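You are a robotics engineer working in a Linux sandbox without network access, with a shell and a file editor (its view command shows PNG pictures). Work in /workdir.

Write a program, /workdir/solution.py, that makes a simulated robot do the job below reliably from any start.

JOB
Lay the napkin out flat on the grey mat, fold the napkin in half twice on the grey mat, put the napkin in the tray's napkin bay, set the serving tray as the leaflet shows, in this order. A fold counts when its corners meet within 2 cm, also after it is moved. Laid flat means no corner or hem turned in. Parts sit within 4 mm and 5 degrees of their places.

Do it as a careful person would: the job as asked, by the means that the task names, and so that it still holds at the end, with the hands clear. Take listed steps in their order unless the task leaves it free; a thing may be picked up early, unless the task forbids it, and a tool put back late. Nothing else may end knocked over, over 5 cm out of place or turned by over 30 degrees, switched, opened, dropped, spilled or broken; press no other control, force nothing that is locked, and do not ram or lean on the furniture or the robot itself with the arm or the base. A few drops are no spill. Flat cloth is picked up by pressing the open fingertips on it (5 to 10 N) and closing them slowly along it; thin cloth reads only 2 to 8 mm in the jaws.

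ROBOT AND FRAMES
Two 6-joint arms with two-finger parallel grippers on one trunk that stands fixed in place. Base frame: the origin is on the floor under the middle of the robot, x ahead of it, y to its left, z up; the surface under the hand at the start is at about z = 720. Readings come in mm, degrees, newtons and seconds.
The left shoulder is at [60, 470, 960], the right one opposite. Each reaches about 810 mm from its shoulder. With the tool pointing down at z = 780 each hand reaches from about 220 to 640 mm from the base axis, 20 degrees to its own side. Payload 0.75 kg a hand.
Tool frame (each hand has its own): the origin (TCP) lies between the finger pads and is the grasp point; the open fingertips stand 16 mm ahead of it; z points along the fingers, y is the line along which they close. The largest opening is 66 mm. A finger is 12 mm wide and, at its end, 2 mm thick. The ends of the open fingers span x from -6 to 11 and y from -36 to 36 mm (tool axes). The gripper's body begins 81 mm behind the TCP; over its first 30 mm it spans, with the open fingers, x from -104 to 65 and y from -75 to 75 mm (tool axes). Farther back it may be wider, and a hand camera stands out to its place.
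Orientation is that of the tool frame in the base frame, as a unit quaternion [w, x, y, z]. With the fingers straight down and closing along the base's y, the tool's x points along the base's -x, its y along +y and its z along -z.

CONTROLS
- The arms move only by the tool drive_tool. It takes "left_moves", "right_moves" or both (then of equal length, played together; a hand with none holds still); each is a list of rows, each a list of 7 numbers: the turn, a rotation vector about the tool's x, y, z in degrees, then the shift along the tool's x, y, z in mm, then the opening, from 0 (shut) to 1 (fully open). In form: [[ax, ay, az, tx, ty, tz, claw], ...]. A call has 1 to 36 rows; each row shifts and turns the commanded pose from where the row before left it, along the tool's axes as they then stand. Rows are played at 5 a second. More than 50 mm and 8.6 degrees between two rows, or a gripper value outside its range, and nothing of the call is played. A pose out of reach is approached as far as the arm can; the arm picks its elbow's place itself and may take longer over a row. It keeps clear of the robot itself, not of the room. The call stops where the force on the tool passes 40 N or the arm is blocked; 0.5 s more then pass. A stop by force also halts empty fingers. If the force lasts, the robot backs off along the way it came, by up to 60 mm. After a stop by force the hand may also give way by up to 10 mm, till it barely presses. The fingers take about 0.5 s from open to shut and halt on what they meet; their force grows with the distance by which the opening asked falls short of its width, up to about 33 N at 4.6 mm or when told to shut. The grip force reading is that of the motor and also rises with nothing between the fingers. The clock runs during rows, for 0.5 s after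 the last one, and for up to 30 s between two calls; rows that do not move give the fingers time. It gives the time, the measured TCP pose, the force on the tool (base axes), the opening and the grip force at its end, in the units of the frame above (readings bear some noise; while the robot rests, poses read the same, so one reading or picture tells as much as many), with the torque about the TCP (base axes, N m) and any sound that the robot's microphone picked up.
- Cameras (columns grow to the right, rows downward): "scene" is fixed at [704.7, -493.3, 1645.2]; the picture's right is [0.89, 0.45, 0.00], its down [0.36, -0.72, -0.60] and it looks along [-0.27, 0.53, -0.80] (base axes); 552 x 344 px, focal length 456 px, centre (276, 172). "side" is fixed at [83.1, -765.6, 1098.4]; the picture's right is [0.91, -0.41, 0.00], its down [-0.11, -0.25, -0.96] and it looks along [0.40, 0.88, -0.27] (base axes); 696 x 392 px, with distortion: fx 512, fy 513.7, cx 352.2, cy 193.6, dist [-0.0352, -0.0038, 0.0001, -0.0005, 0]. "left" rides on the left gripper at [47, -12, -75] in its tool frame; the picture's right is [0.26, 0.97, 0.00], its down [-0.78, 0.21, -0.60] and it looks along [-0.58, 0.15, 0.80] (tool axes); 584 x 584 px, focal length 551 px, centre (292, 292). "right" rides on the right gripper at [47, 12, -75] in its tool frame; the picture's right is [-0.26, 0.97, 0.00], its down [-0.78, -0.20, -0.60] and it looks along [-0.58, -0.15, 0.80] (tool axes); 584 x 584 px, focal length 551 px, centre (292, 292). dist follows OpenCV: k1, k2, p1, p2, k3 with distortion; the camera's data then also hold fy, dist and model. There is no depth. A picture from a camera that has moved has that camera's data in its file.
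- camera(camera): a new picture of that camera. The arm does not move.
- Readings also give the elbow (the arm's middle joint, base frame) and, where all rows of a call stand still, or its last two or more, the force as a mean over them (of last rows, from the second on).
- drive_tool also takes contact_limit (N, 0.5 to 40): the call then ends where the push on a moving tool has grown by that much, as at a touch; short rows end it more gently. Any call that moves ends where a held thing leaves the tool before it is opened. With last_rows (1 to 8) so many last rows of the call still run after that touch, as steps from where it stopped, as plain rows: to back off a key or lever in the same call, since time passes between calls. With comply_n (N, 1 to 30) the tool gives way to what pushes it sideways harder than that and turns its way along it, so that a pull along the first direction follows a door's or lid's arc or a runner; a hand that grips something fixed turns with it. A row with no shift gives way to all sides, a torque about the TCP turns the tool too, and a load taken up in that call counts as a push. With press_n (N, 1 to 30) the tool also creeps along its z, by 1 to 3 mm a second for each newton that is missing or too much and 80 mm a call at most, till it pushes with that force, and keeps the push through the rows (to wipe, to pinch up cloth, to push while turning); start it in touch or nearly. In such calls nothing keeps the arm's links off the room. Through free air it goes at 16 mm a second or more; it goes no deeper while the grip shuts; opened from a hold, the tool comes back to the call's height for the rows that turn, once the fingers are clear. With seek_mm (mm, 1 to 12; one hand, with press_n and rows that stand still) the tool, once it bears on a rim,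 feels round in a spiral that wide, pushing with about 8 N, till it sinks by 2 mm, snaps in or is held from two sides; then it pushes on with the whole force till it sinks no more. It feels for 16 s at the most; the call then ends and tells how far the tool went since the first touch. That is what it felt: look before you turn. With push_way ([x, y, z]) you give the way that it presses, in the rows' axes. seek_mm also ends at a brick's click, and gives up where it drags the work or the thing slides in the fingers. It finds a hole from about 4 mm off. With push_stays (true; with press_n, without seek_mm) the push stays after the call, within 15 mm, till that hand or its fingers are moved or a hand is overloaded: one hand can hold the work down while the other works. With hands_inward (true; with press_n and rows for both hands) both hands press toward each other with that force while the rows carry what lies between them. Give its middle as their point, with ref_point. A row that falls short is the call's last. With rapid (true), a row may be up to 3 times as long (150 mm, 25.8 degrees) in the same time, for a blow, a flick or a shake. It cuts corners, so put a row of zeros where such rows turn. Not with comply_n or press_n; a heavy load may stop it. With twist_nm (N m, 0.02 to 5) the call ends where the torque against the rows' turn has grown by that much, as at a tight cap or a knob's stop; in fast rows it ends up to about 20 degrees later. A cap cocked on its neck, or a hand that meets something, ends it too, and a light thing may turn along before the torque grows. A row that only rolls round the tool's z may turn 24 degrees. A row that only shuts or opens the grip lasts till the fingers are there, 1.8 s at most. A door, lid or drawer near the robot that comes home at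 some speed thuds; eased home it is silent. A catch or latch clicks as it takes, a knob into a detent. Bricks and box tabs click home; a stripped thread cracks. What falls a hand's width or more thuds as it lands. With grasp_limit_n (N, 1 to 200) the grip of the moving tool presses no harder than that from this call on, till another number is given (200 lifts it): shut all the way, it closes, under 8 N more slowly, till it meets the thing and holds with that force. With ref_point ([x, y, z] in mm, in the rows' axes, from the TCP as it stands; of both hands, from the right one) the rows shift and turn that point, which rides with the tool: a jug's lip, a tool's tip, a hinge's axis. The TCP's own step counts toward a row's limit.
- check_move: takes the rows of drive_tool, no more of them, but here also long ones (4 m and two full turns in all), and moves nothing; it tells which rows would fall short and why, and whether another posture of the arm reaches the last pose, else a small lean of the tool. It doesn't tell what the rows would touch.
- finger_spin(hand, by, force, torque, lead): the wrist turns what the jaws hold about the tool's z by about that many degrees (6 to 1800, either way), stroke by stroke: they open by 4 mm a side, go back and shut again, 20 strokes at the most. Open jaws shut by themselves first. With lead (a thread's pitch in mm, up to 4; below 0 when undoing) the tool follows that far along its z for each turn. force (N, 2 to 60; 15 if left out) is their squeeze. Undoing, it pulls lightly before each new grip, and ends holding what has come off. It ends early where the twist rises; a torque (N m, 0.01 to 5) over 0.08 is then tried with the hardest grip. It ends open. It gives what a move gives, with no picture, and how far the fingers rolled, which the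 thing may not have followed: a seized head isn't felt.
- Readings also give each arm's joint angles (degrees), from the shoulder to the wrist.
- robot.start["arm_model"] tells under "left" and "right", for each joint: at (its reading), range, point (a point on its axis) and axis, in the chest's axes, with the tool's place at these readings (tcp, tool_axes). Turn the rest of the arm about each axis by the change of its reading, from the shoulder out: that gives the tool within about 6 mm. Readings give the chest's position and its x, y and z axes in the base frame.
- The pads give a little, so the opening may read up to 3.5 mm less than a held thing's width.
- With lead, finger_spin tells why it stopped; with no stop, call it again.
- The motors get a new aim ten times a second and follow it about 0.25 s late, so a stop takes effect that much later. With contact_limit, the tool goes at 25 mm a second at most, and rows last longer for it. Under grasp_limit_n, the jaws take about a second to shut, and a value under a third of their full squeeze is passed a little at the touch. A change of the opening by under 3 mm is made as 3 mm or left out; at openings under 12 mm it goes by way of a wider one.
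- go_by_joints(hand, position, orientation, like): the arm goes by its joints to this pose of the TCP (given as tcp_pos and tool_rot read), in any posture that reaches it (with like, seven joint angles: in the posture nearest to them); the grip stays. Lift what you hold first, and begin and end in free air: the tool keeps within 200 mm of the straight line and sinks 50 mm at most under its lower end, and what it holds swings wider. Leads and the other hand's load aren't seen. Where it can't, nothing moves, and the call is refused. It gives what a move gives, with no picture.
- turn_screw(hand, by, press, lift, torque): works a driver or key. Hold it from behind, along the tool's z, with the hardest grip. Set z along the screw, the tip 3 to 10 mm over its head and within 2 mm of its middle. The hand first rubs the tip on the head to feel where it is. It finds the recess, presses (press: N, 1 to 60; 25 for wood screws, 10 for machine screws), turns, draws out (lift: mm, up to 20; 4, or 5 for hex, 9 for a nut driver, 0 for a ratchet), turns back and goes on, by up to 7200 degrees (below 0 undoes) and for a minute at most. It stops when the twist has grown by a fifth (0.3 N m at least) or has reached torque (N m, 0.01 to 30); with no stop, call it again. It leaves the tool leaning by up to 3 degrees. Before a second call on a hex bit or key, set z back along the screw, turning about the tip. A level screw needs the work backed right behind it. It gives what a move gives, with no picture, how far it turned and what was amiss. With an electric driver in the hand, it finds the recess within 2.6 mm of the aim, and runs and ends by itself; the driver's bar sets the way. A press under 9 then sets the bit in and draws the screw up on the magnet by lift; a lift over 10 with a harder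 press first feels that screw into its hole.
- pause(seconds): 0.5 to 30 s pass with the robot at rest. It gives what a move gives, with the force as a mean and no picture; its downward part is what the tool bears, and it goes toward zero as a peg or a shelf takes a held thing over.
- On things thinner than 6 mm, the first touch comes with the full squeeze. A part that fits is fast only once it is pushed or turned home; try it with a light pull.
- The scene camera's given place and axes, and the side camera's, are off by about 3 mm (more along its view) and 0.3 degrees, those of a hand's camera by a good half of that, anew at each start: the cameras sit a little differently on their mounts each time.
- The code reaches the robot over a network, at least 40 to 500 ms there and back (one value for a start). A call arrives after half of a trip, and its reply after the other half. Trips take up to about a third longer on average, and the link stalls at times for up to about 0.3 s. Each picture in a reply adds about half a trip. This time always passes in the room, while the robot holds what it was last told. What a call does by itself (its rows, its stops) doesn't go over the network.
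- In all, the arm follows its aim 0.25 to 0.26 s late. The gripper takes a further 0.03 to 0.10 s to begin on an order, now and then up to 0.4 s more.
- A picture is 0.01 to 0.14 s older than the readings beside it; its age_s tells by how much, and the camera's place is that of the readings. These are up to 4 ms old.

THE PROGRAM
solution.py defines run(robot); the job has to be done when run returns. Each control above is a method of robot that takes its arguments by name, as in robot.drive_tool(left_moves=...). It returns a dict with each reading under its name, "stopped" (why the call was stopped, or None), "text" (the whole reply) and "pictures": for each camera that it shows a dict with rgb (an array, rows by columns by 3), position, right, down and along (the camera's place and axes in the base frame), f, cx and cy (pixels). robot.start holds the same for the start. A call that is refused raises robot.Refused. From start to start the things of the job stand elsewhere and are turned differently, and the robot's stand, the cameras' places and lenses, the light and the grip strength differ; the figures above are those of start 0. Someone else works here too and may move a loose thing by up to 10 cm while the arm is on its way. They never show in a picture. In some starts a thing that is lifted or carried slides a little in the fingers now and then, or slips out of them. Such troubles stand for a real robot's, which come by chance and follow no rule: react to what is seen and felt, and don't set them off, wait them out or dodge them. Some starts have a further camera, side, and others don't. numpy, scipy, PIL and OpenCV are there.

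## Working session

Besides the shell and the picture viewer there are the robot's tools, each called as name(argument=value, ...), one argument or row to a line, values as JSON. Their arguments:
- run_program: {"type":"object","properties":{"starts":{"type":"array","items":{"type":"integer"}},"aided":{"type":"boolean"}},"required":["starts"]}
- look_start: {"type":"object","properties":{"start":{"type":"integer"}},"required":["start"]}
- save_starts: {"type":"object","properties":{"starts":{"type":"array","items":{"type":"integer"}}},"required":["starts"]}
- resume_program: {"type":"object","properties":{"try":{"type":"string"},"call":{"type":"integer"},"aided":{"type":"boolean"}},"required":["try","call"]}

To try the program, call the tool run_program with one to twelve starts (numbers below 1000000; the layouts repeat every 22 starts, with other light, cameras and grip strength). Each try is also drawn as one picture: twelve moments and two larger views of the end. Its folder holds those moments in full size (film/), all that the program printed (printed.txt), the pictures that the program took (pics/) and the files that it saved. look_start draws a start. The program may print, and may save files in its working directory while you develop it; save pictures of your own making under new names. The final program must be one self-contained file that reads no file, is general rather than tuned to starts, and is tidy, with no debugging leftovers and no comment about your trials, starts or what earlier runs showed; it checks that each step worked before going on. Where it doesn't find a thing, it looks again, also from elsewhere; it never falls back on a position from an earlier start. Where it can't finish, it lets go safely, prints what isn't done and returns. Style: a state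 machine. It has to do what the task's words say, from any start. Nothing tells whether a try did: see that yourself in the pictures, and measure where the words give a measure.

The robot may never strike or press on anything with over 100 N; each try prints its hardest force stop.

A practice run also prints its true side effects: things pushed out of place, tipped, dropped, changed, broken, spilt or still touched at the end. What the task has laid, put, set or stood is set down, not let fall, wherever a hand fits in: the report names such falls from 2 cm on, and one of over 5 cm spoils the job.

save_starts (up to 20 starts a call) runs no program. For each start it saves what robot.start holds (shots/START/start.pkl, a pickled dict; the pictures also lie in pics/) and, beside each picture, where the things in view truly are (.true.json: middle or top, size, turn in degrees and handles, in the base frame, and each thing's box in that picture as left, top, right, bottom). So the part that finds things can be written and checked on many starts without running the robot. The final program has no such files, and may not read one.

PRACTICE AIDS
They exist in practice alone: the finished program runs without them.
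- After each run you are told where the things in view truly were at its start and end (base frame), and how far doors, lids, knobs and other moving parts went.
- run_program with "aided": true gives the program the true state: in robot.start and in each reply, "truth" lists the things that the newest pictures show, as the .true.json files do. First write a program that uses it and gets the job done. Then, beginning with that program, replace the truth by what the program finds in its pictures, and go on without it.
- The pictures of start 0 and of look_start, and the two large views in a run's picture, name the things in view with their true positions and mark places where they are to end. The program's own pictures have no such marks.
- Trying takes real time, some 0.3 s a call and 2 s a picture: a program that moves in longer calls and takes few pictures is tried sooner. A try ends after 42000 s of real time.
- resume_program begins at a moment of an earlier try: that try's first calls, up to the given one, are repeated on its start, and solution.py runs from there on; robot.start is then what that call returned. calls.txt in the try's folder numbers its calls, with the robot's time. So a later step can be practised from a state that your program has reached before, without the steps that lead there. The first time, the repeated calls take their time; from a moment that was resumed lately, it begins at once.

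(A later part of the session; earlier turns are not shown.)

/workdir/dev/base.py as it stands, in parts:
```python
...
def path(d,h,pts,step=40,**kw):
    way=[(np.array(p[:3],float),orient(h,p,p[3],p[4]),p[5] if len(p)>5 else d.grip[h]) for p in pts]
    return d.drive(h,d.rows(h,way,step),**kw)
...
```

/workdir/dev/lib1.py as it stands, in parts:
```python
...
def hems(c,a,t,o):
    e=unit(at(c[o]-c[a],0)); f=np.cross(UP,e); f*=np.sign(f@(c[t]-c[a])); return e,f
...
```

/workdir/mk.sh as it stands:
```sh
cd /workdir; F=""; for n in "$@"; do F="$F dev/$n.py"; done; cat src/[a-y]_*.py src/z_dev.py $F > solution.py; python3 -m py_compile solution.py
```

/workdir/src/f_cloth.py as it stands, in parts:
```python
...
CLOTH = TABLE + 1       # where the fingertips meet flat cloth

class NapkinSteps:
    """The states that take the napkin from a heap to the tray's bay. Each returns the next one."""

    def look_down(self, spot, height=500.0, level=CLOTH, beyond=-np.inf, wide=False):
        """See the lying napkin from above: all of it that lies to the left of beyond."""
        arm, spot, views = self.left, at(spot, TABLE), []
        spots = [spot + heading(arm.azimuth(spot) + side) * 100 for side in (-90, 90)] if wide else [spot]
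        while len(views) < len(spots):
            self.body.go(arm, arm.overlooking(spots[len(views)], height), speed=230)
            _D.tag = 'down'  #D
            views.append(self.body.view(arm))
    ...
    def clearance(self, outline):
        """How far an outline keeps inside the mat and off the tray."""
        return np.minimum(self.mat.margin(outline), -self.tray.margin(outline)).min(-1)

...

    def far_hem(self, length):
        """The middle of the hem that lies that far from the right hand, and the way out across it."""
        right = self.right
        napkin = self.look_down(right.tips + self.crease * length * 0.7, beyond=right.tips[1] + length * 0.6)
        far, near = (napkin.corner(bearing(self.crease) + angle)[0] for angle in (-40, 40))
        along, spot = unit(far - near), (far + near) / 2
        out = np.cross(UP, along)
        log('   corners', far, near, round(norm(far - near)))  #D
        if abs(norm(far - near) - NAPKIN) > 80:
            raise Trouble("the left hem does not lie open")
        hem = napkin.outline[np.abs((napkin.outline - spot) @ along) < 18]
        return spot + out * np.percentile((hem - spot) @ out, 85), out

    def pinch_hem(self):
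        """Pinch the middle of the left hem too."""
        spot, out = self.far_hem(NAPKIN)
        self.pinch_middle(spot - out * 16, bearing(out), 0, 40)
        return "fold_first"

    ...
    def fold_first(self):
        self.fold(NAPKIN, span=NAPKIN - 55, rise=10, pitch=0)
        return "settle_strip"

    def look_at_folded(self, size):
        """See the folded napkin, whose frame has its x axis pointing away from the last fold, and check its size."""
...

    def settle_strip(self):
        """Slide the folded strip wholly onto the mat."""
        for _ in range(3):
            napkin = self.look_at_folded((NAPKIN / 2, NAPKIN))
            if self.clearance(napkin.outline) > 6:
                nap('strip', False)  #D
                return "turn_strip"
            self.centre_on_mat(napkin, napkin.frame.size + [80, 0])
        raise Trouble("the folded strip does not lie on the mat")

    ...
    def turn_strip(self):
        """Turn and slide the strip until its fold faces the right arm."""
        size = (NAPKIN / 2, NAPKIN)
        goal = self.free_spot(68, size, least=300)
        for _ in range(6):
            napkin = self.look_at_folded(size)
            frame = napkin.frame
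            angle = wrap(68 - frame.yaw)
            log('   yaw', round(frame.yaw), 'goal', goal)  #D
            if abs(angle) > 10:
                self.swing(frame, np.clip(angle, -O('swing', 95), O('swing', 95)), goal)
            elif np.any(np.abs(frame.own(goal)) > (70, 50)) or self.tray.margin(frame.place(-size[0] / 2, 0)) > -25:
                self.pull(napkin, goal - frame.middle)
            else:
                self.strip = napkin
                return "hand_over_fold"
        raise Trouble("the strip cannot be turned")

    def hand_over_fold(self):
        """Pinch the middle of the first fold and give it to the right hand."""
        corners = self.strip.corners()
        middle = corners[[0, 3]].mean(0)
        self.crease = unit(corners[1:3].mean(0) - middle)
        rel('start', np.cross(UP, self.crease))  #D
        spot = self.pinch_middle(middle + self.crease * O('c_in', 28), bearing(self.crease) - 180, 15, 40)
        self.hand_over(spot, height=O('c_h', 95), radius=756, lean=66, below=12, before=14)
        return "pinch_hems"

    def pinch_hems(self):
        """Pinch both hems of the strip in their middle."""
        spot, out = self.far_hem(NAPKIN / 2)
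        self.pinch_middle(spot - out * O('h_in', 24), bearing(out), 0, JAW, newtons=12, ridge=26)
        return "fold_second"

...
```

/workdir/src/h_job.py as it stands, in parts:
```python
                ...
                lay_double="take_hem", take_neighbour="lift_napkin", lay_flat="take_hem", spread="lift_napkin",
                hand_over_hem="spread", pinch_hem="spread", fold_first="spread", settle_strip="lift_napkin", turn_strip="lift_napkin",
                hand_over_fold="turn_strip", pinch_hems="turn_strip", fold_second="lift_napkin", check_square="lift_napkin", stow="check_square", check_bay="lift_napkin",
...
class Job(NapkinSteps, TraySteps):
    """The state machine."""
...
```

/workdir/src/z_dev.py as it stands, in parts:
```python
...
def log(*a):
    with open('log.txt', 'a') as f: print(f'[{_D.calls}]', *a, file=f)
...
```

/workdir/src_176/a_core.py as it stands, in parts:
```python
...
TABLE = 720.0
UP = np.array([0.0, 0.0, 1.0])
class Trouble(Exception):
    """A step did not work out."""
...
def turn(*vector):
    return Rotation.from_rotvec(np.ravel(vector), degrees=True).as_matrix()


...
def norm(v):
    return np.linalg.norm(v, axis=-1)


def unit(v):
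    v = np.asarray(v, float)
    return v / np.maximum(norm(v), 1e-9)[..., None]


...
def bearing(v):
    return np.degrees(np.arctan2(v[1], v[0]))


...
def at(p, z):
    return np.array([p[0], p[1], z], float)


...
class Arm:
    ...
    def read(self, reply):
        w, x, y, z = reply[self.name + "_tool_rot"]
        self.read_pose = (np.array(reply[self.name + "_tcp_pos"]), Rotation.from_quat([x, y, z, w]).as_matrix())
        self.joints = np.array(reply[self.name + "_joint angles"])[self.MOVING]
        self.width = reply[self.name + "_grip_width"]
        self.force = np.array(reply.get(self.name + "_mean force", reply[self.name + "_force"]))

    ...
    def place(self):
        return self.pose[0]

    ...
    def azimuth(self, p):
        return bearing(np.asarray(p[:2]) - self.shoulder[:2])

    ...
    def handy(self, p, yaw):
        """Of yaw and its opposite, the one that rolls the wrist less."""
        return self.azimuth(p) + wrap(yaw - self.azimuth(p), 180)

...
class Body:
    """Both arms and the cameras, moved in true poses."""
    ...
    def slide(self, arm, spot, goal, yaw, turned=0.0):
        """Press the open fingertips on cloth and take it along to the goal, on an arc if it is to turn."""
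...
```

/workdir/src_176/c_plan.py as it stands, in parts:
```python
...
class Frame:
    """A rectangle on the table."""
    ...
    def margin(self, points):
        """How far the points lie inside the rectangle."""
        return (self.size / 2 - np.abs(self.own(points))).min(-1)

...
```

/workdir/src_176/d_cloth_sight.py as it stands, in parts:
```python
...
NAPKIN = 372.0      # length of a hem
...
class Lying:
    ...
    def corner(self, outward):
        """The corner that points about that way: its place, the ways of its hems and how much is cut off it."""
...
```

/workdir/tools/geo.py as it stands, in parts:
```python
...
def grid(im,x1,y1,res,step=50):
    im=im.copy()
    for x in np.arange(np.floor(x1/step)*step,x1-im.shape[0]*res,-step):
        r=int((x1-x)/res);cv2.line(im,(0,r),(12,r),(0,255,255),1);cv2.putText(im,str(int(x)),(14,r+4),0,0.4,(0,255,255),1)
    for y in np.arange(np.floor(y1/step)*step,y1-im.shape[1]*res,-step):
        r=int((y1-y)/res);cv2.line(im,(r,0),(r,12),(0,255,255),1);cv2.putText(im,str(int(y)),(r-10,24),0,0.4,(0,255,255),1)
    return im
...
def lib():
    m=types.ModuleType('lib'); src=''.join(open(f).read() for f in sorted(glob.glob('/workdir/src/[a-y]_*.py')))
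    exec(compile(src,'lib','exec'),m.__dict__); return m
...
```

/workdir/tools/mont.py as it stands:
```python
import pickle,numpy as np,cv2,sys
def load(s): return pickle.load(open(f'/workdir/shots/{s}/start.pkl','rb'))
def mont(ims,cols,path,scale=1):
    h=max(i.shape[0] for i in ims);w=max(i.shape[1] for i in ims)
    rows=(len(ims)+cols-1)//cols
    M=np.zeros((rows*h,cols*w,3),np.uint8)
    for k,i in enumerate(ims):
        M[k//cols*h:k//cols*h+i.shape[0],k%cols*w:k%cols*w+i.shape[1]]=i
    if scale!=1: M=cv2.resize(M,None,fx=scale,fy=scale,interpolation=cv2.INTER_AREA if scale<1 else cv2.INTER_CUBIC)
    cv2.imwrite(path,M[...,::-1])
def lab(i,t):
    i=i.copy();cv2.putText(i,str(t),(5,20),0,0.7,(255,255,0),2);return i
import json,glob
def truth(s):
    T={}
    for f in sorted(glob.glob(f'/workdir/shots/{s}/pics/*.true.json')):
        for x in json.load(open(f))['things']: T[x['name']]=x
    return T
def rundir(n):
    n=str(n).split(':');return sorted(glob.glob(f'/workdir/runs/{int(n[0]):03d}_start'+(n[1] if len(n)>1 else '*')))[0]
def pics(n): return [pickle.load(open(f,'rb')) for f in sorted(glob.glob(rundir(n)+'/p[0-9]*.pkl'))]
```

```bash
cd /workdir && cat tools/q.py tools/lg.sh; sed -n 1,60p tools/row.py; cat tools/st.py; cat tools/sum.sh; cat runs/181_start19/log.txt | tail -20
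```

```text
"""q.py BEGIN "[(run,start,state,k,{opts}),...]" {all} : write plan.json and list the resume calls"""
import sys,glob,json,os,shutil
Q=[]
for r,s,st,k,*o in eval(sys.argv[2]):
    f=sorted(glob.glob(f'/workdir/runs/{r:03d}_start{s}/s[0-9]*_{st}.pkl'))[k]; Q.append(dict(start=s,state=f,**({'begin':sys.argv[1]} if sys.argv[1]!='-' else {}),**(o[0] if o else {})))
    print(f'{r:03d}_start{s}',int(os.path.basename(f)[1:5]))
json.dump(dict(all=eval(sys.argv[3]) if len(sys.argv)>3 else {'troubles':0},queue=Q),open('/workdir/plan.json','w')); shutil.rmtree('/workdir/var'); os.mkdir('/workdir/var')
# lg.sh RUN START FROM TO
awk -v a=$3 -v b=$4 '{n=substr($1,2)+0; if(n>=a&&n<=b)print}' /workdir/runs/$1_start$2/log.txt | grep -v -E "${5:-found|== }" | sed 's/  */ /g; s/\[ /[/g' | cut -c1-170
"""row.py "runs" start "items" "(centre)" "(box)" [N]: one row a run; item = tag[:k] (fixed camera crop), tag! (hand picture) or @state[:k] (top mosaic)"""
import sys,subprocess;sys.path.insert(0,'/workdir/tools')
from geo import *
runs,start,items,C,box=sys.argv[1:6];N=int(sys.argv[6]) if len(sys.argv)>6 else 250;rows=[];S=lib();C=np.array(eval(C),float)
for r in runs.split():
    rid=r if ':' in r else f'{r}:{start}';P=pics(rid);ims=[]
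    for it in items.split():
        tag,k=(it+':0').split(':')[:2];k=int(k);im=np.zeros((N,N,3),np.uint8)
        if tag[0]=='@':
            if subprocess.run(['python3','/workdir/tools/st.py',str([(rid,tag[1:],k)]),str(N),box,'1'],capture_output=True).returncode==0:
                im=cv2.resize(cv2.imread('/workdir/view/m.png')[:,:,::-1].copy(),(N,N))
            ims.append(im);continue
        Q=[p for p in P if p['tag']==tag]
        if k<len(Q):
            p=Q[k]
            if p['cam'] in('left','right'): im=cv2.resize(p['rgb'][::-1,::-1].copy(),(N,N),interpolation=cv2.INTER_AREA)
            else:
                v=mkview(S,p);c=v.project(C);s=N/(420*v.focal[0]/np.linalg.norm(C-v.eye))
                im=cv2.warpAffine(p['rgb'],np.array([[s,0,N/2-s*c[0]],[0,s,N/2-s*c[1]]]),(N,N),flags=cv2.INTER_CUBIC);n=tr(p,'napkin')
                for j,q in enumerate(v.project(np.array(n['own_corners'])) if n else []):
                    q=((q-c)*s+N/2).astype(int);cv2.circle(im,tuple(map(int,q)),3,(0,255,255),1);cv2.putText(im,str(j),(int(q[0])+4,int(q[1])),0,0.45,(0,255,255),1)
        cv2.putText(im,f"{rid} {tag} {k}",(3,N-6),0,0.45,(255,255,0),1);ims.append(im)
    rows.append(np.hstack(ims))
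cv2.imwrite('/workdir/view/m.png',np.vstack(rows)[:,:,::-1])
"""st.py RUN:start "[(state,k),...]" N box cols : top mosaics of the k-th look of a state"""
import sys;sys.path.insert(0,'/workdir/tools')
from geo import *
import warnings;warnings.simplefilter('ignore')
S=lib();N=int(sys.argv[2]);box=eval(sys.argv[3]);ims=[]
for r,st,k in eval(sys.argv[1]):
    P=pics(r);G=[]
    for i,p in enumerate(P):
        if p['tag']=='down' and p['state']==st:
            if i and P[i-1]['tag']=='down' and P[i-1]['state']==st and G and p['calls']-P[i-1]['calls']<4: G[-1].append(p)
            else: G.append([p])
    if k>=len(G): ims.append(np.zeros((N,N,3),np.uint8));continue
    res=(box[1]-box[0])/N; xs=np.arange(box[1],box[0],-res)[:N];ys=np.arange(box[3],box[2],-res)[:N]
    X=np.stack([*np.meshgrid(xs,ys,indexing='ij'),np.full((len(xs),len(ys)),721.)],-1)
    im=np.full((len(xs),len(ys),3),np.nan,np.float32)
    for p in G[k]:
        v=mkview(S,p);a=v.shows(v.rgb,X);im=np.where(np.isnan(im),a,im)
    im=grid(np.nan_to_num(im).astype(np.uint8),box[1],box[3],res,100);n=tr(G[k][-1],'napkin')
    for j,c in enumerate(n['own_corners'] if n else []):
        u=(int((box[3]-c[1])/res),int((box[1]-c[0])/res));cv2.circle(im,u,4,(0,255,255),1);cv2.putText(im,str(j),(u[0]+5,u[1]),0,0.5,(0,255,255),1)
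    cv2.putText(im,f"{r} {st} {k}",(3,N-6),0,0.5,(255,255,0),1);ims.append(im)
mont(ims,int(sys.argv[4]),'/workdir/view/m.png')
# sum.sh RUN starts...
R=$1; shift
for s in "$@"; do echo -n "--- $s: "; grep -h -E "closed|!!|laid|corner |sides|SHORT|STOP|across|grip .* tip|Error" /workdir/runs/${R}_start$s/log.txt | python3 -c "
import sys,re
for l in sys.stdin:
    m=re.search(r'grip \[(.*?)\] tip \[(.*?)\] (\w)',l)
    if m: l='hang %d%s'%(float(m[1].split()[2])-float(m[2].split()[2]),'' if m[3]=='T' else '?')
    for a,b in ((r'\s+',' '),(r'\[ ','['),(r' F \[.*',''),('NAP.*open','open'),(r'closed (.).*lean',r'cl \1 lean'),(' top.*',''),(r'^\[(\d+)\]',r'\1'),(r'corner \[.*\] cut','cut'),('half.*across','across'),(r' side [-0-9.]+',''),(r'(\d\d)\.\d',r'\1'),(r'\. ',' '),(r'\.\]',']')): l=re.sub(a,b,l)
    print(l.strip()[:70],end='|')
"; tail -1 /workdir/runs/${R}_start$s/log.txt | sed 's/.*end//'; done
[166] options {'troubles': 0, 'start': 19, 'state': '/workdir/runs/161_start19/s0166_turn_strip.pkl', 'side': 1, 'until': 'stow'}
[166] == turn_strip t=0 real=0
[170]    seen NAP [[634, 672, 724], [629, 660, 721], [519, 307, 721], [527, 316, 727]] open 0.51 top 734.0 gaps [13, 369, 13, 371, 382, 358]
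[170]    views 2 share 0.5 size [192.5 386.3] yaw -16.3 at [493.7 516.5]
[170]    yaw -16 goal [534. 442. 720.]
[170]    swing 84 [449.  363.8 720. ] [804.2 421.  720. ] to [656.6 480.6 720. ]
[170] !! turn_strip the left hand cannot stand at [804. 421. 720.]
[170] == end t=325.4 real=6
```

```bash
cd /workdir && sed -i "s/self.swing(frame, np.clip(angle, -O('swing', 95), O('swing', 95)), goal)/self.swing(frame, np.clip(angle, -O('swing', 48), O('swing', 48)), goal)/" src/f_cloth.py && sh mk.sh main && python3 tools/q.py - "[(161,19,'turn_strip',0,{'side':1,'until':'stow'})]"
```

```text
161_start19 166
```

resume_program(
  try="161_start19",
  call=166,
  aided=true,
)

```text
start 19: the program ran to its end; ended at 417 s after 56 calls; force stops 0; side effects: table napkin is still touched; picture: runs/182_start19/film.png
truly, at the start (base frame, mm): napkin middle [420.0, 146.0, 747.0], its own corners [[342.0, 254.0, 727.0], [356.0, 82.0, 727.0], [413.0, 136.0, 797.0], [521.0, 231.0, 727.0]], 21% lying open; grey mat top [568.0, 520.0, 720.0], turned -90.0 degrees; tray's napkin bay top [410.0, 154.0, 726.0], turned -97.0 degrees; serving tray middle [450.0, 149.0, 730.0], turned -97.0 degrees; oil cruet middle [643.0, -55.0, 767.0], turned 118.0 degrees; yellow stopper middle [480.0, -200.0, 733.0], turned 96.0 degrees; salt pot middle [551.0, -117.0, 743.0], turned -176.0 degrees; blue lid middle [619.0, -153.0, 732.0], turned 159.0 degrees; oregano pot middle [432.0, -135.0, 743.0], turned -17.0 degrees; green lid middle [403.0, -212.0, 732.0], turned -81.0 degrees; pepper pot middle [362.0, -96.0, 743.0], turned -104.0 degrees; black lid middle [310.0, -164.0, 732.0], turned 85.0 degrees
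truly, at the end (base frame, mm): napkin middle [432.0, 261.0, 750.0], its own corners [[387.0, 395.0, 726.0], [390.0, 397.0, 721.0], [580.0, 278.0, 737.0], [557.0, 292.0, 740.0]], 30% lying open; grey mat top [568.0, 520.0, 720.0], turned -90.0 degrees; tray's napkin bay top [411.0, 154.0, 726.0], turned -97.0 degrees; serving tray middle [450.0, 150.0, 730.0], turned -97.0 degrees; oil cruet middle [643.0, -55.0, 767.0], turned 118.0 degrees; yellow stopper middle [480.0, -200.0, 733.0], turned 96.0 degrees; salt pot middle [551.0, -117.0, 743.0], turned -176.0 degrees; blue lid middle [619.0, -153.0, 732.0], turned 159.0 degrees; oregano pot middle [432.0, -135.0, 743.0], turned -17.0 degrees; green lid middle [403.0, -212.0, 732.0], turned -81.0 degrees; pepper pot middle [362.0, -96.0, 743.0], turned -104.0 degrees; black lid middle [310.0, -164.0, 732.0], turned 85.0 degrees; tray leaflet middle [813.0, -27.0, 853.0], turned -91.0 degrees
truly, parts that move: brown carton left wall turns from 90 (shut) to 0 (open) degrees: 2 at the start, 2 to 2 on the way, 2 at the end
pinch_hems: the left hem does not lie open
```

```bash
cd /workdir && sh tools/lg.sh 182 19 166 400 "views"
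```

```text
[166] options {'troubles': 0, 'start': 19, 'state': '/workdir/runs/161_start19/s0166_turn_strip.pkl', 'side': 1, 'until': 'stow'}
[166] == turn_strip t=0 real=0
[170] seen NAP [[634, 672, 724], [629, 660, 721], [519, 307, 721], [527, 316, 727]] open 0.51 top 734.0 gaps [13, 369, 13, 371, 382, 358]
[170] yaw -16 goal [534. 442. 720.]
[170] swing 48 [449.6 363.2 720. ] [665.1 329.7 720. ] to [581.1 464.9 720. ]
[181] seen NAP [[566, 665, 724], [572, 654, 721], [748, 328, 721], [747, 340, 727]] open 0.51 top 751.0 gaps [12, 370, 13, 372, 383, 359]
[181] yaw 30 goal [534. 442. 720.]
[181] swing 38 [502.3 596.8 720. ] [353. 502.9 720. ] to [501.3 443. 720. ]
[192] seen NAP [[366, 596, 725], [376, 591, 721], [715, 432, 721], [706, 442, 727]] open 0.51 top 737.0 gaps [11, 374, 14, 373, 385, 362]
[192] yaw 66 goal [534. 442. 720.]
[192] == hand_over_fold t=362.6 real=112
[192] rel start (crease,way,up) [[9, 192, 2], [8, 181, -2], [-11, -193, -2], [-6, -181, 4]]
[194] line off 6.9 aside 0.0
[206] pinch [485.5 374.2 723. ] tips [0.4 0.3 -0. ] w 2.2 F [0.7 -0.4 9. ]
[208] pinched NAP [[366, 583, 725], [374, 582, 721], [710, 424, 721], [697, 432, 727]] open 0.48 top 737.0 gaps [9, 371, 16, 363, 378, 356]
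[212] offered NAP [[396, 405, 725], [400, 406, 721], [579, 311, 721], [554, 316, 724]] open 0.34 top 832.0 gaps [5, 202, 25, 181, 205, 178]
[218] closed right [408.9 182.4 803.5] lean 65.6 side 6.9 yaw 67.7 w 2.6 F [-0.4 -3.7 4. ]
[220] == pinch_hems t=412.8 real=347
[222] seen NAP [[387, 395, 726], [390, 397, 721], [580, 278, 737], [557, 292, 740]] open 0.3 top 829.0 gaps [6, 224, 27, 199, 225, 198]
[222] corners [600.5 291. 721. ] [387.3 404.2 721. ] 241
[222] !! pinch_hems the left hem does not lie open
[222] == end t=416.3 real=368
```

```bash
cd /workdir && python3 tools/row.py "182" 19 "@turn_strip:2 pinched offered offered_s at! @pinch_hems:0" "(470,330,760)" "(250,800,120,670)" 300
```

```text
(no output)
```

View /workdir/view/m.png

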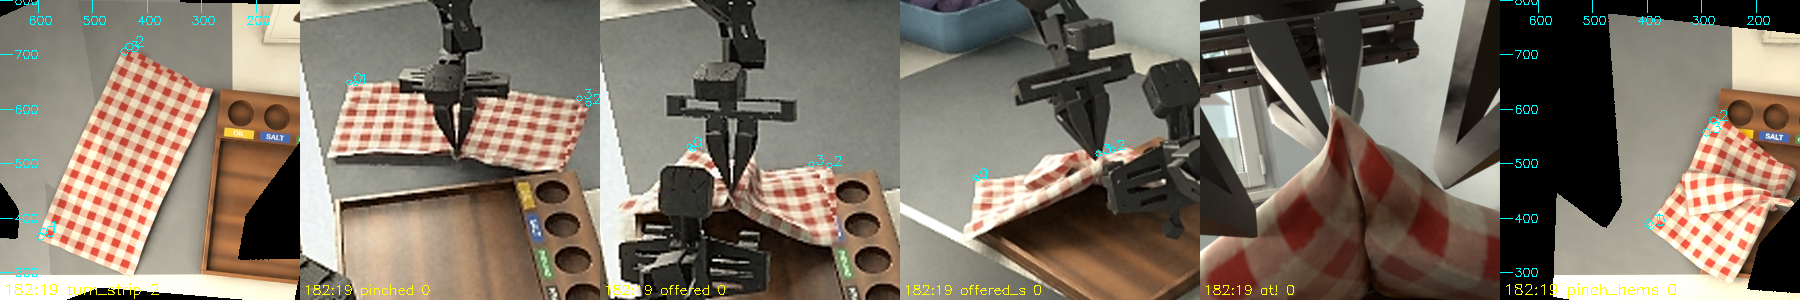

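```bash
cd /workdir && sed -n 1,40p tools/geo.py; python3 - <<'E'
import json,glob
for s in range(22):
    T={}
    for f in glob.glob(f'/workdir/shots/{s}/pics/*.true.json'):
        d=json.load(open(f))
        for t in (d if isinstance(d,list) else d.get('things',d.get('truth',[]))): T[t['name']]=t
    t=T['serving tray'];m=T['grey mat'];l=T.get('tray leaflet',{})
    print(s,[round(v) for v in t['centre'][:2]],round(t['yaw']+90),m.get('top',m.get('centre')),l.get('centre'),l.get('size'))
E
```

```text
import sys;sys.path.insert(0,'/workdir/tools')
from mont import *
from scipy.spatial.transform import Rotation as Rot
from scipy.optimize import least_squares
np.set_printoptions(suppress=True,precision=2,linewidth=200)
def camR(p):
    R=np.array([p['right'],p['down'],p['along']]).T
    u,_,vt=np.linalg.svd(R); return u@vt
def proj(p,X,R=None,C=None):
    R=camR(p) if R is None else R; C=p['position'] if C is None else C
    c=(np.atleast_2d(X)-C)@R
    x=c[:,:2]/c[:,2:]
    if 'dist' in p:
        k=p['dist'];r2=(x**2).sum(1,keepdims=True);x=x*(1+k[0]*r2+k[1]*r2**2)
    return x*[p['f'],p.get('fy',p['f'])]+[p['cx'],p['cy']]
def circ(c,r,n=40):
    a=np.linspace(0,2*np.pi,n);return np.c_[c[0]+r*np.cos(a),c[1]+r*np.sin(a),np.full(n,c[2])]
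def trayT(t):
    a=np.radians(t['yaw']+90);R=np.array([[np.cos(a),-np.sin(a),0],[np.sin(a),np.cos(a),0],[0,0,1]])
    return lambda X:np.atleast_2d(X)@R.T+[t['centre'][0],t['centre'][1],0]
def draw(im,p,X,col=(0,255,255),R=None,C=None,s=1):
    R_=camR(p) if R is None else R; C_=p['position'] if C is None else C
    if (((X-C_)@R_)[:,2]<10).any(): return
    u=proj(p,X,R,C)
    cv2.polylines(im,[np.round((u*s-0.5)*16).astype(np.int32)],False,col,1,cv2.LINE_AA,4)
def overlay(p,T,R=None,C=None):
    im=p['rgb'].copy();f=trayT(T['serving tray'])
    rect=np.array([[-165,-135,740],[165,-135,740],[165,135,740],[-165,135,740],[-165,-135,740.]])
    for i in range(4): draw(im,p,f(np.linspace(rect[i],rect[i+1],2)),R=R,C=C)
    for k,r,z in [('salt pot',22,766),('oregano pot',22,766),('pepper pot',22,766),('oil cruet',11,815),('blue lid',22,728),('green lid',22,728),('black lid',22,728),('yellow stopper',11.5,744)]:
        draw(im,p,circ([*T[k]['centre'][:2],z],r),R=R,C=C)
    return im
def ortho(p,x0,x1,y0,y1,z,res=1.0,f=None,R=None,C=None):
    xs=np.arange(x1,x0,-res);ys=np.arange(y1,y0,-res)
    X=np.stack([*np.meshgrid(xs,ys,indexing='ij'),np.full((len(xs),len(ys)),float(z))],-1).reshape(-1,3)
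    if f: X=f(X)
    u=(proj(p,X,R,C)-0.5).reshape(len(xs),len(ys),2).astype(np.float32)
    return cv2.remap(p['rgb'],u[...,0],u[...,1],cv2.INTER_CUBIC)
def grid(im,x1,y1,res,step=50):
    im=im.copy()
0 [363, 120] -12 [468.0, 520.0, 720.0] [732.0, -8.0, 853.0] [420.0, 193.0, 265.0]
1 [437, -3] -6 [518.0, 370.0, 720.0] None None
2 [405, 19] 5 [518.0, 370.0, 720.0] None None
3 [489, -79] -6 [568.0, 320.0, 720.0] None None
4 [456, -64] 1 [568.0, 320.0, 720.0] None None
5 [442, 171] 3 [568.0, 520.0, 720.0] None None
6 [385, -20] 1 [518.0, 370.0, 720.0] None None
7 [412, 0] -7 [518.0, 370.0, 720.0] None None
8 [441, 173] 5 [518.0, 570.0, 720.0] None None
9 [480, 34] 0 [568.0, 420.0, 720.0] None None
10 [423, 203] -8 [518.0, 570.0, 720.0] None None
11 [483, 54] 1 [568.0, 420.0, 720.0] None None
12 [500, -50] -6 [568.0, 320.0, 720.0] None None
13 [484, 20] -4 [568.0, 420.0, 720.0] None None
14 [444, 77] -5 [568.0, 420.0, 720.0] None None
15 [493, 75] -13 [568.0, 420.0, 720.0] None None
16 [416, 41] -16 [518.0, 370.0, 720.0] None None
17 [383, 30] -14 [468.0, 420.0, 720.0] [730.0, -124.0, 853.0] [420.0, 193.0, 265.0]
18 [379, 175] 9 [468.0, 520.0, 720.0] [704.0, -18.0, 853.0] [420.0, 193.0, 265.0]
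19 [450, 149] -7 [568.0, 520.0, 720.0] None None
20 [433, -13] -10 [518.0, 370.0, 720.0] None None
21 [439, 90] 3 [568.0, 420.0, 720.0] None None
```

```bash
cd /workdir && cp -r src src_182 && python3 - <<'E'
import re
p='src/f_cloth.py';s=open(p).read()
a=s.index('    def settle_strip(self):');b=s.index('    def hand_over_fold(self):')
new='''    def draws(self, middles, axes):
        """All ways to draw strips along by an end. Places and x axes are complex numbers here.

        Gives the spots to press, their goals, the angles turned, the new middles and axes, and what is amiss.
        """
        side, angle, way = (grid.ravel() for grid in np.meshgrid((1j, -1j), np.radians(range(-24, 61, 6)), range(0, 280, 25)))
        out, reach, lever = axes[..., None] * side, NAPKIN / 2 - 34, 2 / 3 * NAPKIN
        spots = middles[..., None] + out * reach
        goals = spots + out * (lever * (np.exp(1j * angle) - 1) + (way + 0.3 * lever * abs(angle)) * np.exp(0.5j * angle))
        middles, axes = goals - out * np.exp(1j * angle) * reach, axes[..., None] * np.exp(1j * angle)
        outline = on_table(middles[..., None] + axes[..., None] * np.add.outer((-0.25, 0.25), np.linspace(-0.5j, 0.5j, 5)).ravel() * NAPKIN)
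        tips = on_table(np.stack([spots, goals], -1))
        room = np.min([-self.tray.margin(tips) - 45, tips[..., 0] - 255, 640 - norm((tips - self.left.shoulder)[..., :2])], (0, -1))
        clear = np.minimum(self.mat.margin(outline) + 20 + 60 * (outline[..., 0] < 300), -self.tray.margin(outline) - 14).min(-1)
        return spots, goals, np.degrees(angle), middles, axes, -np.minimum(room, 0) - np.minimum(clear, 0), self.clearance(outline)

    def unhandiness(self, middles, axes):
        """How far strips lie from offering the middle of their fold to the right arm."""
        folds = on_table(middles - axes * NAPKIN / 4)
        return (np.maximum(norm((folds - self.right.shoulder)[..., :2]) - 740, 0) + 0.2 * folds[..., 0]
                + 4 * np.maximum(np.abs(np.angle(axes, deg=True) - 80) - 6, 0))

    def turn_strip(self):
        """Slide the strip wholly onto the mat, and turn it until its fold faces the right arm."""
        on_mat = False
        for count in range(7):
            napkin = self.strip = self.look_at_folded((NAPKIN / 2, NAPKIN))
            pose = np.array(complex(*napkin.frame.middle[:2])), np.exp(1j * np.radians(napkin.frame.yaw))
            on_mat = on_mat or self.clearance(napkin.outline) > 2
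            spots, goals, angles, *poses, amiss, clearance = self.draws(*pose)
            *_, middles, axes, amiss_next, _ = self.draws(*poses)
            effort = 25 + 6 * count
            costs = effort + 6 * amiss + 6 * np.maximum(16 - clearance, 0) * (not on_mat) + np.minimum(
                self.unhandiness(*poses), effort + (6 * amiss_next + self.unhandiness(middles, axes)).min(-1))
            best = costs.argmin()
            log('   yaw', round(napkin.frame.yaw), 'on mat', on_mat, 'cost', self.unhandiness(*pose).round(), costs[best].round(), 'draw', spots[best].round(), goals[best].round(), angles[best].round(), 'to', poses[0][best].round())  #D
            if on_mat and self.unhandiness(*pose) < costs[best] and abs(napkin.frame.yaw - 80) < 25:
                return "hand_over_fold"
            spot, goal = on_table(spots[best]), on_table(goals[best])
            self.body.slide(self.left, spot, goal, self.left.azimuth((spot + goal) / 2), angles[best])
            self.napkin_place, self.napkin_yaw = on_table(poses[0][best]), napkin.frame.yaw + angles[best]
        raise Trouble("the strip cannot be turned")

'''
s=s[:a]+new+s[b:]
s=s.replace('return "settle_strip"','return "turn_strip"')
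s=s.replace('''

class NapkinSteps:''','''

def on_table(z):
    """Complex numbers as places on the table."""
    return np.stack([z.real, z.imag, np.full(z.shape, TABLE)], -1)


class NapkinSteps:''')
open(p,'w').write(s)
E
cat > tools/park.py <<'E'
import sys;sys.path.insert(0,'/workdir/tools')
from geo import *
import json,glob,pickle,time
S=lib()
class R: start=pickle.load(open('/workdir/shots/0/start.pkl','rb'))
for s in range(22):
    T={}
    for f in glob.glob(f'/workdir/shots/{s}/pics/*.true.json'):
        d=json.load(open(f))
        for t in (d if isinstance(d,list) else d.get('things',d.get('truth',[]))): T[t['name']]=t
    t=T['serving tray'];m=T['grey mat']
    J=S.Job(S.Body(R));J.tray=S.Frame(t['centre'],t['yaw']+90,S.TRAY_SIZE);J.mat=S.Frame(m.get('top',m.get('centre')),0,S.MAT_SIZE)
    J.napkin_place,J.napkin_yaw=np.array([490,315,720.]),-21.;out=[]
    class N: pass
    def look(size):
        n=N();n.frame=S.Frame(J.napkin_place+np.random.randn(3)*4,J.napkin_yaw+np.random.randn()*1.5,size);n.outline=n.frame.outline;return n
    J.look_at_folded=look;J.body.slide=lambda arm,a,b,y,ang:out.append((int(ang),int(S.norm(b-a))));S.log=lambda *a:None
    t0=time.time()
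    try: J.turn_strip()
    except S.Trouble as e: out.append(str(e))
    f=J.strip.frame;C=f.place(-93,0)
    print(s,out,'yaw',round(f.yaw),'C',C[:2].round(),'drag',round(S.norm((C-J.right.shoulder)[:2])-742),'clear',round(-J.tray.margin(f.outline).max()),round(time.time()-t0,1))
E
sh mk.sh main; grep -n "def lib" -A8 tools/geo.py; python3 tools/park.py
```

```text
47:def lib():
48-    m=types.ModuleType('lib'); src=''.join(open(f).read() for f in sorted(glob.glob('/workdir/src/[a-y]_*.py')))
49-    exec(compile(src,'lib','exec'),m.__dict__); return m
50-_model=load(0)['arm_model']
51-def mkview(S,p):
52-    arm=None
53-    if p['cam'] in('left','right'):
54-        st=dict(p['read']);st['arm_model']=_model
55-        arm=S.Arm(p['cam'],st)
0 [(48, 258), (29, 189), (29, 171)] yaw 87 C [416. 296.] drag 103 clear 18 1.5
1 [(42, 185), (24, 117), (42, 185)] yaw 86 C [408. 219.] drag 30 clear 77 1.5
2 [(36, 169), (29, 171), (42, 206)] yaw 88 C [411. 189.] drag 4 clear 14 1.5
3 [(29, 134), (54, 235)] yaw 64 C [384. 193.] drag -4 clear 61 1.1
4 [(24, 107), (54, 235), (12, 83), (18, 106)] yaw 83 C [414. 175.] drag -6 clear 79 1.8
5 [(29, 249), (36, 181), (42, 219)] yaw 89 C [417. 375.] drag 175 clear 58 1.5
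6 [(42, 185), (24, 166), (36, 181)] yaw 82 C [406. 181.] drag -5 clear 43 1.4
7 [(42, 185), (24, 117), (36, 160)] yaw 75 C [385. 230.] drag 30 clear 65 1.5
8 [(18, 236), (36, 181), (54, 267)] yaw 89 C [416. 383.] drag 182 clear 56 1.5
9 [(29, 143), (42, 185), (29, 171)] yaw 83 C [408. 268.] drag 74 clear 77 1.5
10 [(24, 253), (36, 181), (48, 244)] yaw 83 C [411. 382.] drag 180 clear 39 1.5
11 [(29, 156), (42, 185), (36, 181)] yaw 87 C [426. 292.] drag 103 clear 91 1.5
12 [(54, 235), (18, 167), (29, 143)] yaw 77 C [407. 190.] drag 4 clear 70 1.5
13 [(29, 143), (29, 134), (48, 211)] yaw 85 C [418. 233.] drag 47 clear 71 1.5
14 [(36, 195), (36, 181), (36, 195)] yaw 91 C [412. 281.] drag 88 clear 51 1.5
15 [(29, 189), (29, 143), (48, 219)] yaw 89 C [425. 288.] drag 99 clear 39 1.5
16 [(24, 131), (29, 134), (59, 259)] yaw 94 C [418. 224.] drag 39 clear 2 1.5
17 [(54, 235), (18, 106), (29, 134)] yaw 83 C [406. 217.] drag 28 clear 35 1.5
18 [(42, 310), (18, 125), (36, 160)] yaw 83 C [403. 370.] drag 166 clear 21 1.5
19 [(29, 249), (29, 143), (42, 194)] yaw 83 C [419. 369.] drag 170 clear 79 1.5
20 [(29, 134), (24, 107), (42, 185)] yaw 78 C [379. 216.] drag 15 clear 75 1.5
21 [(29, 171), (36, 181), (42, 206)] yaw 82 C [413. 269.] drag 77 clear 10 1.5
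```

```bash
cd /workdir && python3 - <<'E'
p='src/f_cloth.py';s=open(p).read()
a=s.index('        side, angle, way = (grid');b=s.index('        middles, axes = goals - out')
s=s[:a]+'''        ends = [x + 1j * y for x in (34 - NAPKIN / 4, 0) for y in (34 - NAPKIN / 2, NAPKIN / 2 - 34)]
        end, angle, way = (grid.ravel() for grid in np.meshgrid(ends, np.radians(range(-16, 57, 8)), range(0, 280, 30)))
        out, reach = axes[..., None] * end / abs(end), abs(end)
        lever, spots = reach + NAPKIN ** 2 / 9.6 / reach, middles[..., None] + out * reach
        way = way + lever * abs(angle) * np.where(end.real * end.imag * angle > 0, 1.1, 0.3)
        goals = spots + out * (lever * (np.exp(1j * angle) - 1) + way * np.exp(0.5j * angle))
'''+s[b:]
open(p,'w').write(s)
E
python3 tools/park.py; python3 - <<'E'
import json,glob,numpy as np
for s in (0,5,8,10,18,19,14,15,21):
    T={}
    for f in glob.glob(f'/workdir/shots/{s}/pics/*.true.json'):
        d=json.load(open(f))
        for t in (d if isinstance(d,list) else d.get('things',d.get('truth',[]))): T[t['name']]=t
    t=T['serving tray'];a=np.radians(t['yaw']+90);R=np.array([[np.cos(a),np.sin(a)],[-np.sin(a),np.cos(a)]])
    print(s,sorted([tuple((R@(np.array(v['centre'][:2])-t['centre'][:2])+[0,135]).round().astype(int).tolist()[::-1])+(k[-5:],) for k,v in T.items() if k.split()[-1] in('pot','lid','cruet','stopper')])[::-1][:3])
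E
```

```text
0 [(48, 314), (32, 230), (16, 107)] yaw 75 C [403. 283.] drag 86 clear 24 1.9
1 [(40, 190), (40, 202), (32, 172)] yaw 86 C [414. 182.] drag 0 clear 41 1.8
2 [(40, 190), (40, 187), (32, 172)] yaw 87 C [401. 194.] drag 4 clear 17 1.8
3 [(32, 142), (56, 247)] yaw 64 C [389. 158.] drag -33 clear 27 1.4
4 [(24, 107), (56, 247)] yaw 59 C [374. 187.] drag -13 clear 19 1.4
5 [(24, 236), (56, 253), (32, 172)] yaw 86 C [442. 340.] drag 153 clear 15 1.8
6 [(32, 142), (32, 153), (40, 205)] yaw 85 C [397. 171.] drag -17 clear 35 1.8
7 [(40, 190), (24, 119), (40, 179)] yaw 77 C [399. 194.] drag 4 clear 37 1.8
8 [(24, 263), (48, 220), (32, 172)] yaw 86 C [417. 362.] drag 163 clear 25 1.8
9 [(32, 153), (48, 210), (32, 144), (0, 90)] yaw 86 C [405. 203.] drag 15 clear 22 2.3
10 [(24, 291), (48, 234), (24, 139)] yaw 77 C [403. 388.] drag 182 clear 28 1.8
11 [(24, 160), (48, 210), (32, 172)] yaw 87 C [426. 258.] drag 72 clear 57 1.8
12 [(48, 220), (16, 156), (40, 187)] yaw 83 C [407. 174.] drag -10 clear 76 1.8
13 [(24, 139), (32, 142), (48, 214)] yaw 82 C [403. 231.] drag 38 clear 57 1.9
14 [(24, 160), (48, 210), (32, 172)] yaw 85 C [417. 278.] drag 87 clear 62 1.8
15 [(24, 160), (48, 220), (24, 160)] yaw 79 C [395. 269.] drag 69 clear 30 1.9
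16 [(32, 169), (24, 137), (40, 190)] yaw 76 C [413. 213.] drag 27 clear 25 1.8
17 [(40, 265), (32, 259), (24, 139)] yaw 73 C [408. 201.] drag 15 clear 28 1.9
18 [(48, 314), (24, 208), (32, 189)] yaw 78 C [384. 365.] drag 154 clear 10 1.9
19 [(24, 236), (56, 266), (24, 160)] yaw 80 C [424. 321.] drag 129 clear 22 1.9
20 [(32, 142), (24, 107), (56, 247)] yaw 88 C [407. 181.] drag -5 clear 35 1.9
21 [(24, 184), (48, 220), (40, 205)] yaw 93 C [427. 247.] drag 64 clear 22 1.9
0 [(-70, 232, 'cruet'), (-86, -28, 't pot'), (-94, 104, 'o pot')]
5 [(-78, -116, 'r pot'), (-81, 130, 't pot'), (-157, 35, 'o pot')]
8 [(-87, -152, 'n lid'), (-99, -54, 't pot'), (-116, 159, 'o pot')]
10 [(-67, 84, 'n lid'), (-109, 179, 'k lid'), (-114, 23, 'opper')]
18 [(-91, -80, 'o pot'), (-108, -211, 'k lid'), (-150, 150, 'opper')]
19 [(-44, 216, 'cruet'), (-117, 133, 't pot'), (-119, -57, 'r pot')]
14 [(-149, 26, 'n lid'), (-166, -111, 'r pot'), (-171, 132, 'cruet')]
15 [(-108, 187, 'cruet'), (-138, 120, 'o pot'), (-138, 51, 't pot')]
21 [(-99, -143, 'r pot'), (-106, 68, 't pot'), (-129, 171, 'cruet')]
```

```bash
cd /workdir && python3 - <<'E'
p='src/f_cloth.py';s=open(p).read()
a=s.index('    def far_hem(self');b=s.index('    def pinch_hem(self')
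s=s[:a]+'''    def far_hem(self, length, slack):
        """The middle of the hem that lies that far from the right hand, and the way out across it."""
        grip = at(self.right.tips, CLOTH)
        for _ in range(4):
            napkin = self.look_down(grip + self.crease * length * 0.7, beyond=grip[1] + length * 0.6)
            corners = [napkin.corner(bearing(self.crease) + angle) for angle in (-40, 40)]
            hem, spot = corners[0][0] - corners[1][0], (corners[0][0] + corners[1][0]) / 2
            self.crease = unit(np.cross(UP, hem))
            log('   corners', corners[0][0], corners[1][0], round(norm(hem)))  #D
            if norm(hem) > NAPKIN - slack:
                edge = napkin.outline[np.abs((napkin.outline - spot) @ unit(hem)) < 18]
                return spot + self.crease * np.percentile((edge - spot) @ self.crease, 85), self.crease
            self.draw_out(corners, grip)
        raise Trouble("the left hem does not lie open")

    def draw_out(self, corners, grip):
        """Swing the corner that has more room round the grip, away from the other one, until their hem is taut."""
        options = []
        for (corner, hems, _), (other, *_), sense in zip(corners, corners[::-1], (-1, 1)):
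            spot = corner + hems.sum(0) * 26
            for angle in range(4, 50, 2):
                moved, goal = (grip + turn(0, 0, sense * angle) @ (p - grip) for p in (corner, spot))
                room = min(-self.tray.margin(spot) - 22, -self.tray.margin(goal) - 22, goal[0] - 245)
                if room < 0 or norm(moved - other) > NAPKIN + 12:
                    break
                askew = abs(bearing(moved + other - 2 * grip) - 82)
                options.append((angle - 1.2 * askew, spot, goal, sense * angle))
        if not options:
            raise Trouble("the left hem cannot be drawn out")
        _, spot, goal, angle = max(options, key=lambda option: option[0])
        log('   draw out', spot, goal, angle)  #D
        self.body.slide(self.left, spot, goal, self.left.handy(goal, self.tray.yaw + 90) - angle / 2, angle)
        self.crease = turn(0, 0, angle / 2) @ self.crease

'''+s[b:]
s=s.replace("self.far_hem(NAPKIN)","self.far_hem(NAPKIN, slack=40)").replace("self.far_hem(NAPKIN / 2)","self.far_hem(NAPKIN / 2, slack=12)")
open(p,'w').write(s)
p='src/h_job.py';s=open(p).read()
s=s.replace(' settle_strip="lift_napkin",','')
open(p,'w').write(s)
E
sh mk.sh main; ls runs/159_start6/s0*; python3 tools/q.py turn_strip "[(161,19,'settle_strip',0,{'side':1,'until':'stow'})]"
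```

```text
runs/159_start6/s0165_hand_over_hem.pkl
runs/159_start6/s0193_pinch_hem.pkl
runs/159_start6/s0218_fold_first.pkl
runs/159_start6/s0235_settle_strip.pkl
runs/159_start6/s0250_turn_strip.pkl
runs/159_start6/s0276_fold_second.pkl
161_start19 151
```

resume_program(
  try="161_start19",
  call=151,
  aided=true,
)

```text
start 19: the program ran to its end; ended at 455 s after 97 calls; force stops 0; side effects: table napkin is still touched; picture: runs/183_start19/film.png
truly, at the start (base frame, mm): napkin middle [420.0, 146.0, 747.0], its own corners [[342.0, 254.0, 727.0], [356.0, 82.0, 727.0], [413.0, 136.0, 797.0], [521.0, 231.0, 727.0]], 21% lying open; grey mat top [568.0, 520.0, 720.0], turned -90.0 degrees; tray's napkin bay top [410.0, 154.0, 726.0], turned -97.0 degrees; serving tray middle [450.0, 149.0, 730.0], turned -97.0 degrees; oil cruet middle [643.0, -55.0, 767.0], turned 118.0 degrees; yellow stopper middle [480.0, -200.0, 733.0], turned 96.0 degrees; salt pot middle [551.0, -117.0, 743.0], turned -176.0 degrees; blue lid middle [619.0, -153.0, 732.0], turned 159.0 degrees; oregano pot middle [432.0, -135.0, 743.0], turned -17.0 degrees; green lid middle [403.0, -212.0, 732.0], turned -81.0 degrees; pepper pot middle [362.0, -96.0, 743.0], turned -104.0 degrees; black lid middle [310.0, -164.0, 732.0], turned 85.0 degrees
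truly, at the end (base frame, mm): napkin middle [416.0, 258.0, 748.0], its own corners [[299.0, 353.0, 721.0], [300.0, 354.0, 721.0], [574.0, 317.0, 721.0], [553.0, 324.0, 726.0]], 32% lying open; grey mat top [568.0, 520.0, 720.0], turned -90.0 degrees; tray's napkin bay top [411.0, 154.0, 726.0], turned -97.0 degrees; serving tray middle [450.0, 150.0, 730.0], turned -97.0 degrees; oil cruet middle [643.0, -55.0, 767.0], turned 118.0 degrees; yellow stopper middle [480.0, -200.0, 733.0], turned 96.0 degrees; salt pot middle [551.0, -117.0, 743.0], turned -176.0 degrees; blue lid middle [619.0, -153.0, 732.0], turned 159.0 degrees; oregano pot middle [432.0, -135.0, 743.0], turned -17.0 degrees; green lid middle [403.0, -212.0, 732.0], turned -81.0 degrees; pepper pot middle [362.0, -96.0, 743.0], turned -104.0 degrees; black lid middle [310.0, -164.0, 732.0], turned 85.0 degrees
truly, parts that move: brown carton left wall turns from 90 (shut) to 0 (open) degrees: 2 at the start, 2 to 2 on the way, 2 at the end
pinch_hems: the left hem cannot be drawn out
```

```bash
cd /workdir && sh tools/lg.sh 183 19 151 400 "views"
```

```text
[151] options {'troubles': 0, 'start': 19, 'state': '/workdir/runs/161_start19/s0151_settle_strip.pkl', 'begin': 'turn_strip', 'side': 1, 'until': 'stow'}
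[151] == turn_strip t=0 real=0
[155] seen NAP [[608, 442, 725], [601, 431, 721], [448, 100, 727], [456, 107, 733]] open 0.5 top 747.0 gaps [13, 364, 12, 367, 377, 355]
[155] yaw -24 on mat False cost 595.0 456.0 draw (516+445j) (411+682j) 32.0 to (432+532j)
[166] seen NAP [[498, 713, 725], [498, 702, 721], [538, 328, 721], [541, 341, 727]] open 0.51 top 736.0 gaps [11, 376, 14, 374, 387, 363]
[166] yaw 7 on mat True cost 607.0 279.0 draw (450+363j) (685+362j) 48.0 to (560+449j)
[177] seen NAP [[450, 613, 725], [458, 605, 721], [761, 387, 721], [754, 398, 727]] open 0.51 top 737.0 gaps [12, 373, 14, 372, 384, 361]
[177] yaw 55 on mat True cost 373.0 259.0 draw (431+520j) (262+433j) 32.0 to (414+426j)
[188] seen NAP [[233, 521, 722], [245, 519, 721], [619, 496, 721], [607, 501, 727]] open 0.51 top 736.0 gaps [12, 374, 14, 374, 386, 362]
[188] yaw 87 on mat True cost 228.0 256.0 draw (574+419j) (580+383j) -8.0 to (431+411j)
[188] == hand_over_fold t=360.0 real=168
[188] rel start (crease,way,up) [[5, 193, -1], [4, 181, -2], [-7, -193, -2], [-2, -181, 4]]
[190] line off -3.9 aside 0.0
[206] pinch [414.3 360.4 723.2] tips [0.3 0.2 -0.1] w 1.9 F [-4.4 0.9 10.8]
[208] pinched NAP [[238, 507, 721], [245, 508, 721], [617, 485, 721], [602, 490, 727]] open 0.48 top 737.0 gaps [7, 372, 16, 364, 379, 357]
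[211] offered NAP [[312, 377, 721], [313, 379, 721], [535, 370, 721], [514, 367, 727]] open 0.34 top 832.0 gaps [2, 222, 22, 202, 223, 201]
[217] closed right [407.1 190.2 804.4] lean 63.9 side 17.7 yaw 77.7 w 2.6 F [-3.8 -6.7 5.2]
[219] == pinch_hems t=405.6 real=376
[221] seen NAP [[304, 358, 721], [305, 360, 721], [545, 339, 721], [524, 341, 725]] open 0.31 top 832.0 gaps [2, 240, 21, 220, 241, 219]
[221] corners [539.8 359. 721. ] [302.2 365.7 721. ] 238
[221] draw out [522.6 326.6 721. ] [545.5 300.6 721. ] -12
[230] seen NAP [[304, 358, 721], [306, 359, 721], [568, 320, 721], [547, 325, 725]] open 0.32 top 830.0 gaps [2, 264, 21, 245, 266, 243]
[230] corners [563.1 343.9 721. ] [310.4 365. 721. ] 254
[230] draw out [330.8 334.4 721. ] [317.6 325.3 721. ] 6
[239] seen NAP [[299, 353, 721], [300, 354, 721], [568, 320, 721], [547, 325, 725]] open 0.31 top 829.0 gaps [1, 270, 21, 249, 271, 248]
[239] corners [563.4 343.7 721. ] [296.9 358.8 721. ] 267
[239] draw out [542.5 313.5 721. ] [553.2 299. 721. ] -6
[248] seen NAP [[299, 353, 721], [300, 354, 721], [574, 317, 721], [553, 324, 726]] open 0.32 top 828.0 gaps [1, 276, 22, 255, 277, 254]
[248] corners [570.3 338. 721. ] [297.2 359.6 721. ] 274
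[248] !! pinch_hems the left hem cannot be drawn out
[248] == end t=455.1 real=686
```

```bash
cd /workdir && python3 tools/row.py "183" 19 "@turn_strip:3 pinched offered offered_s @pinch_hems:0 @pinch_hems:3" "(430,330,760)" "(180,700,60,580)" 300
```

```text
(no output)
```

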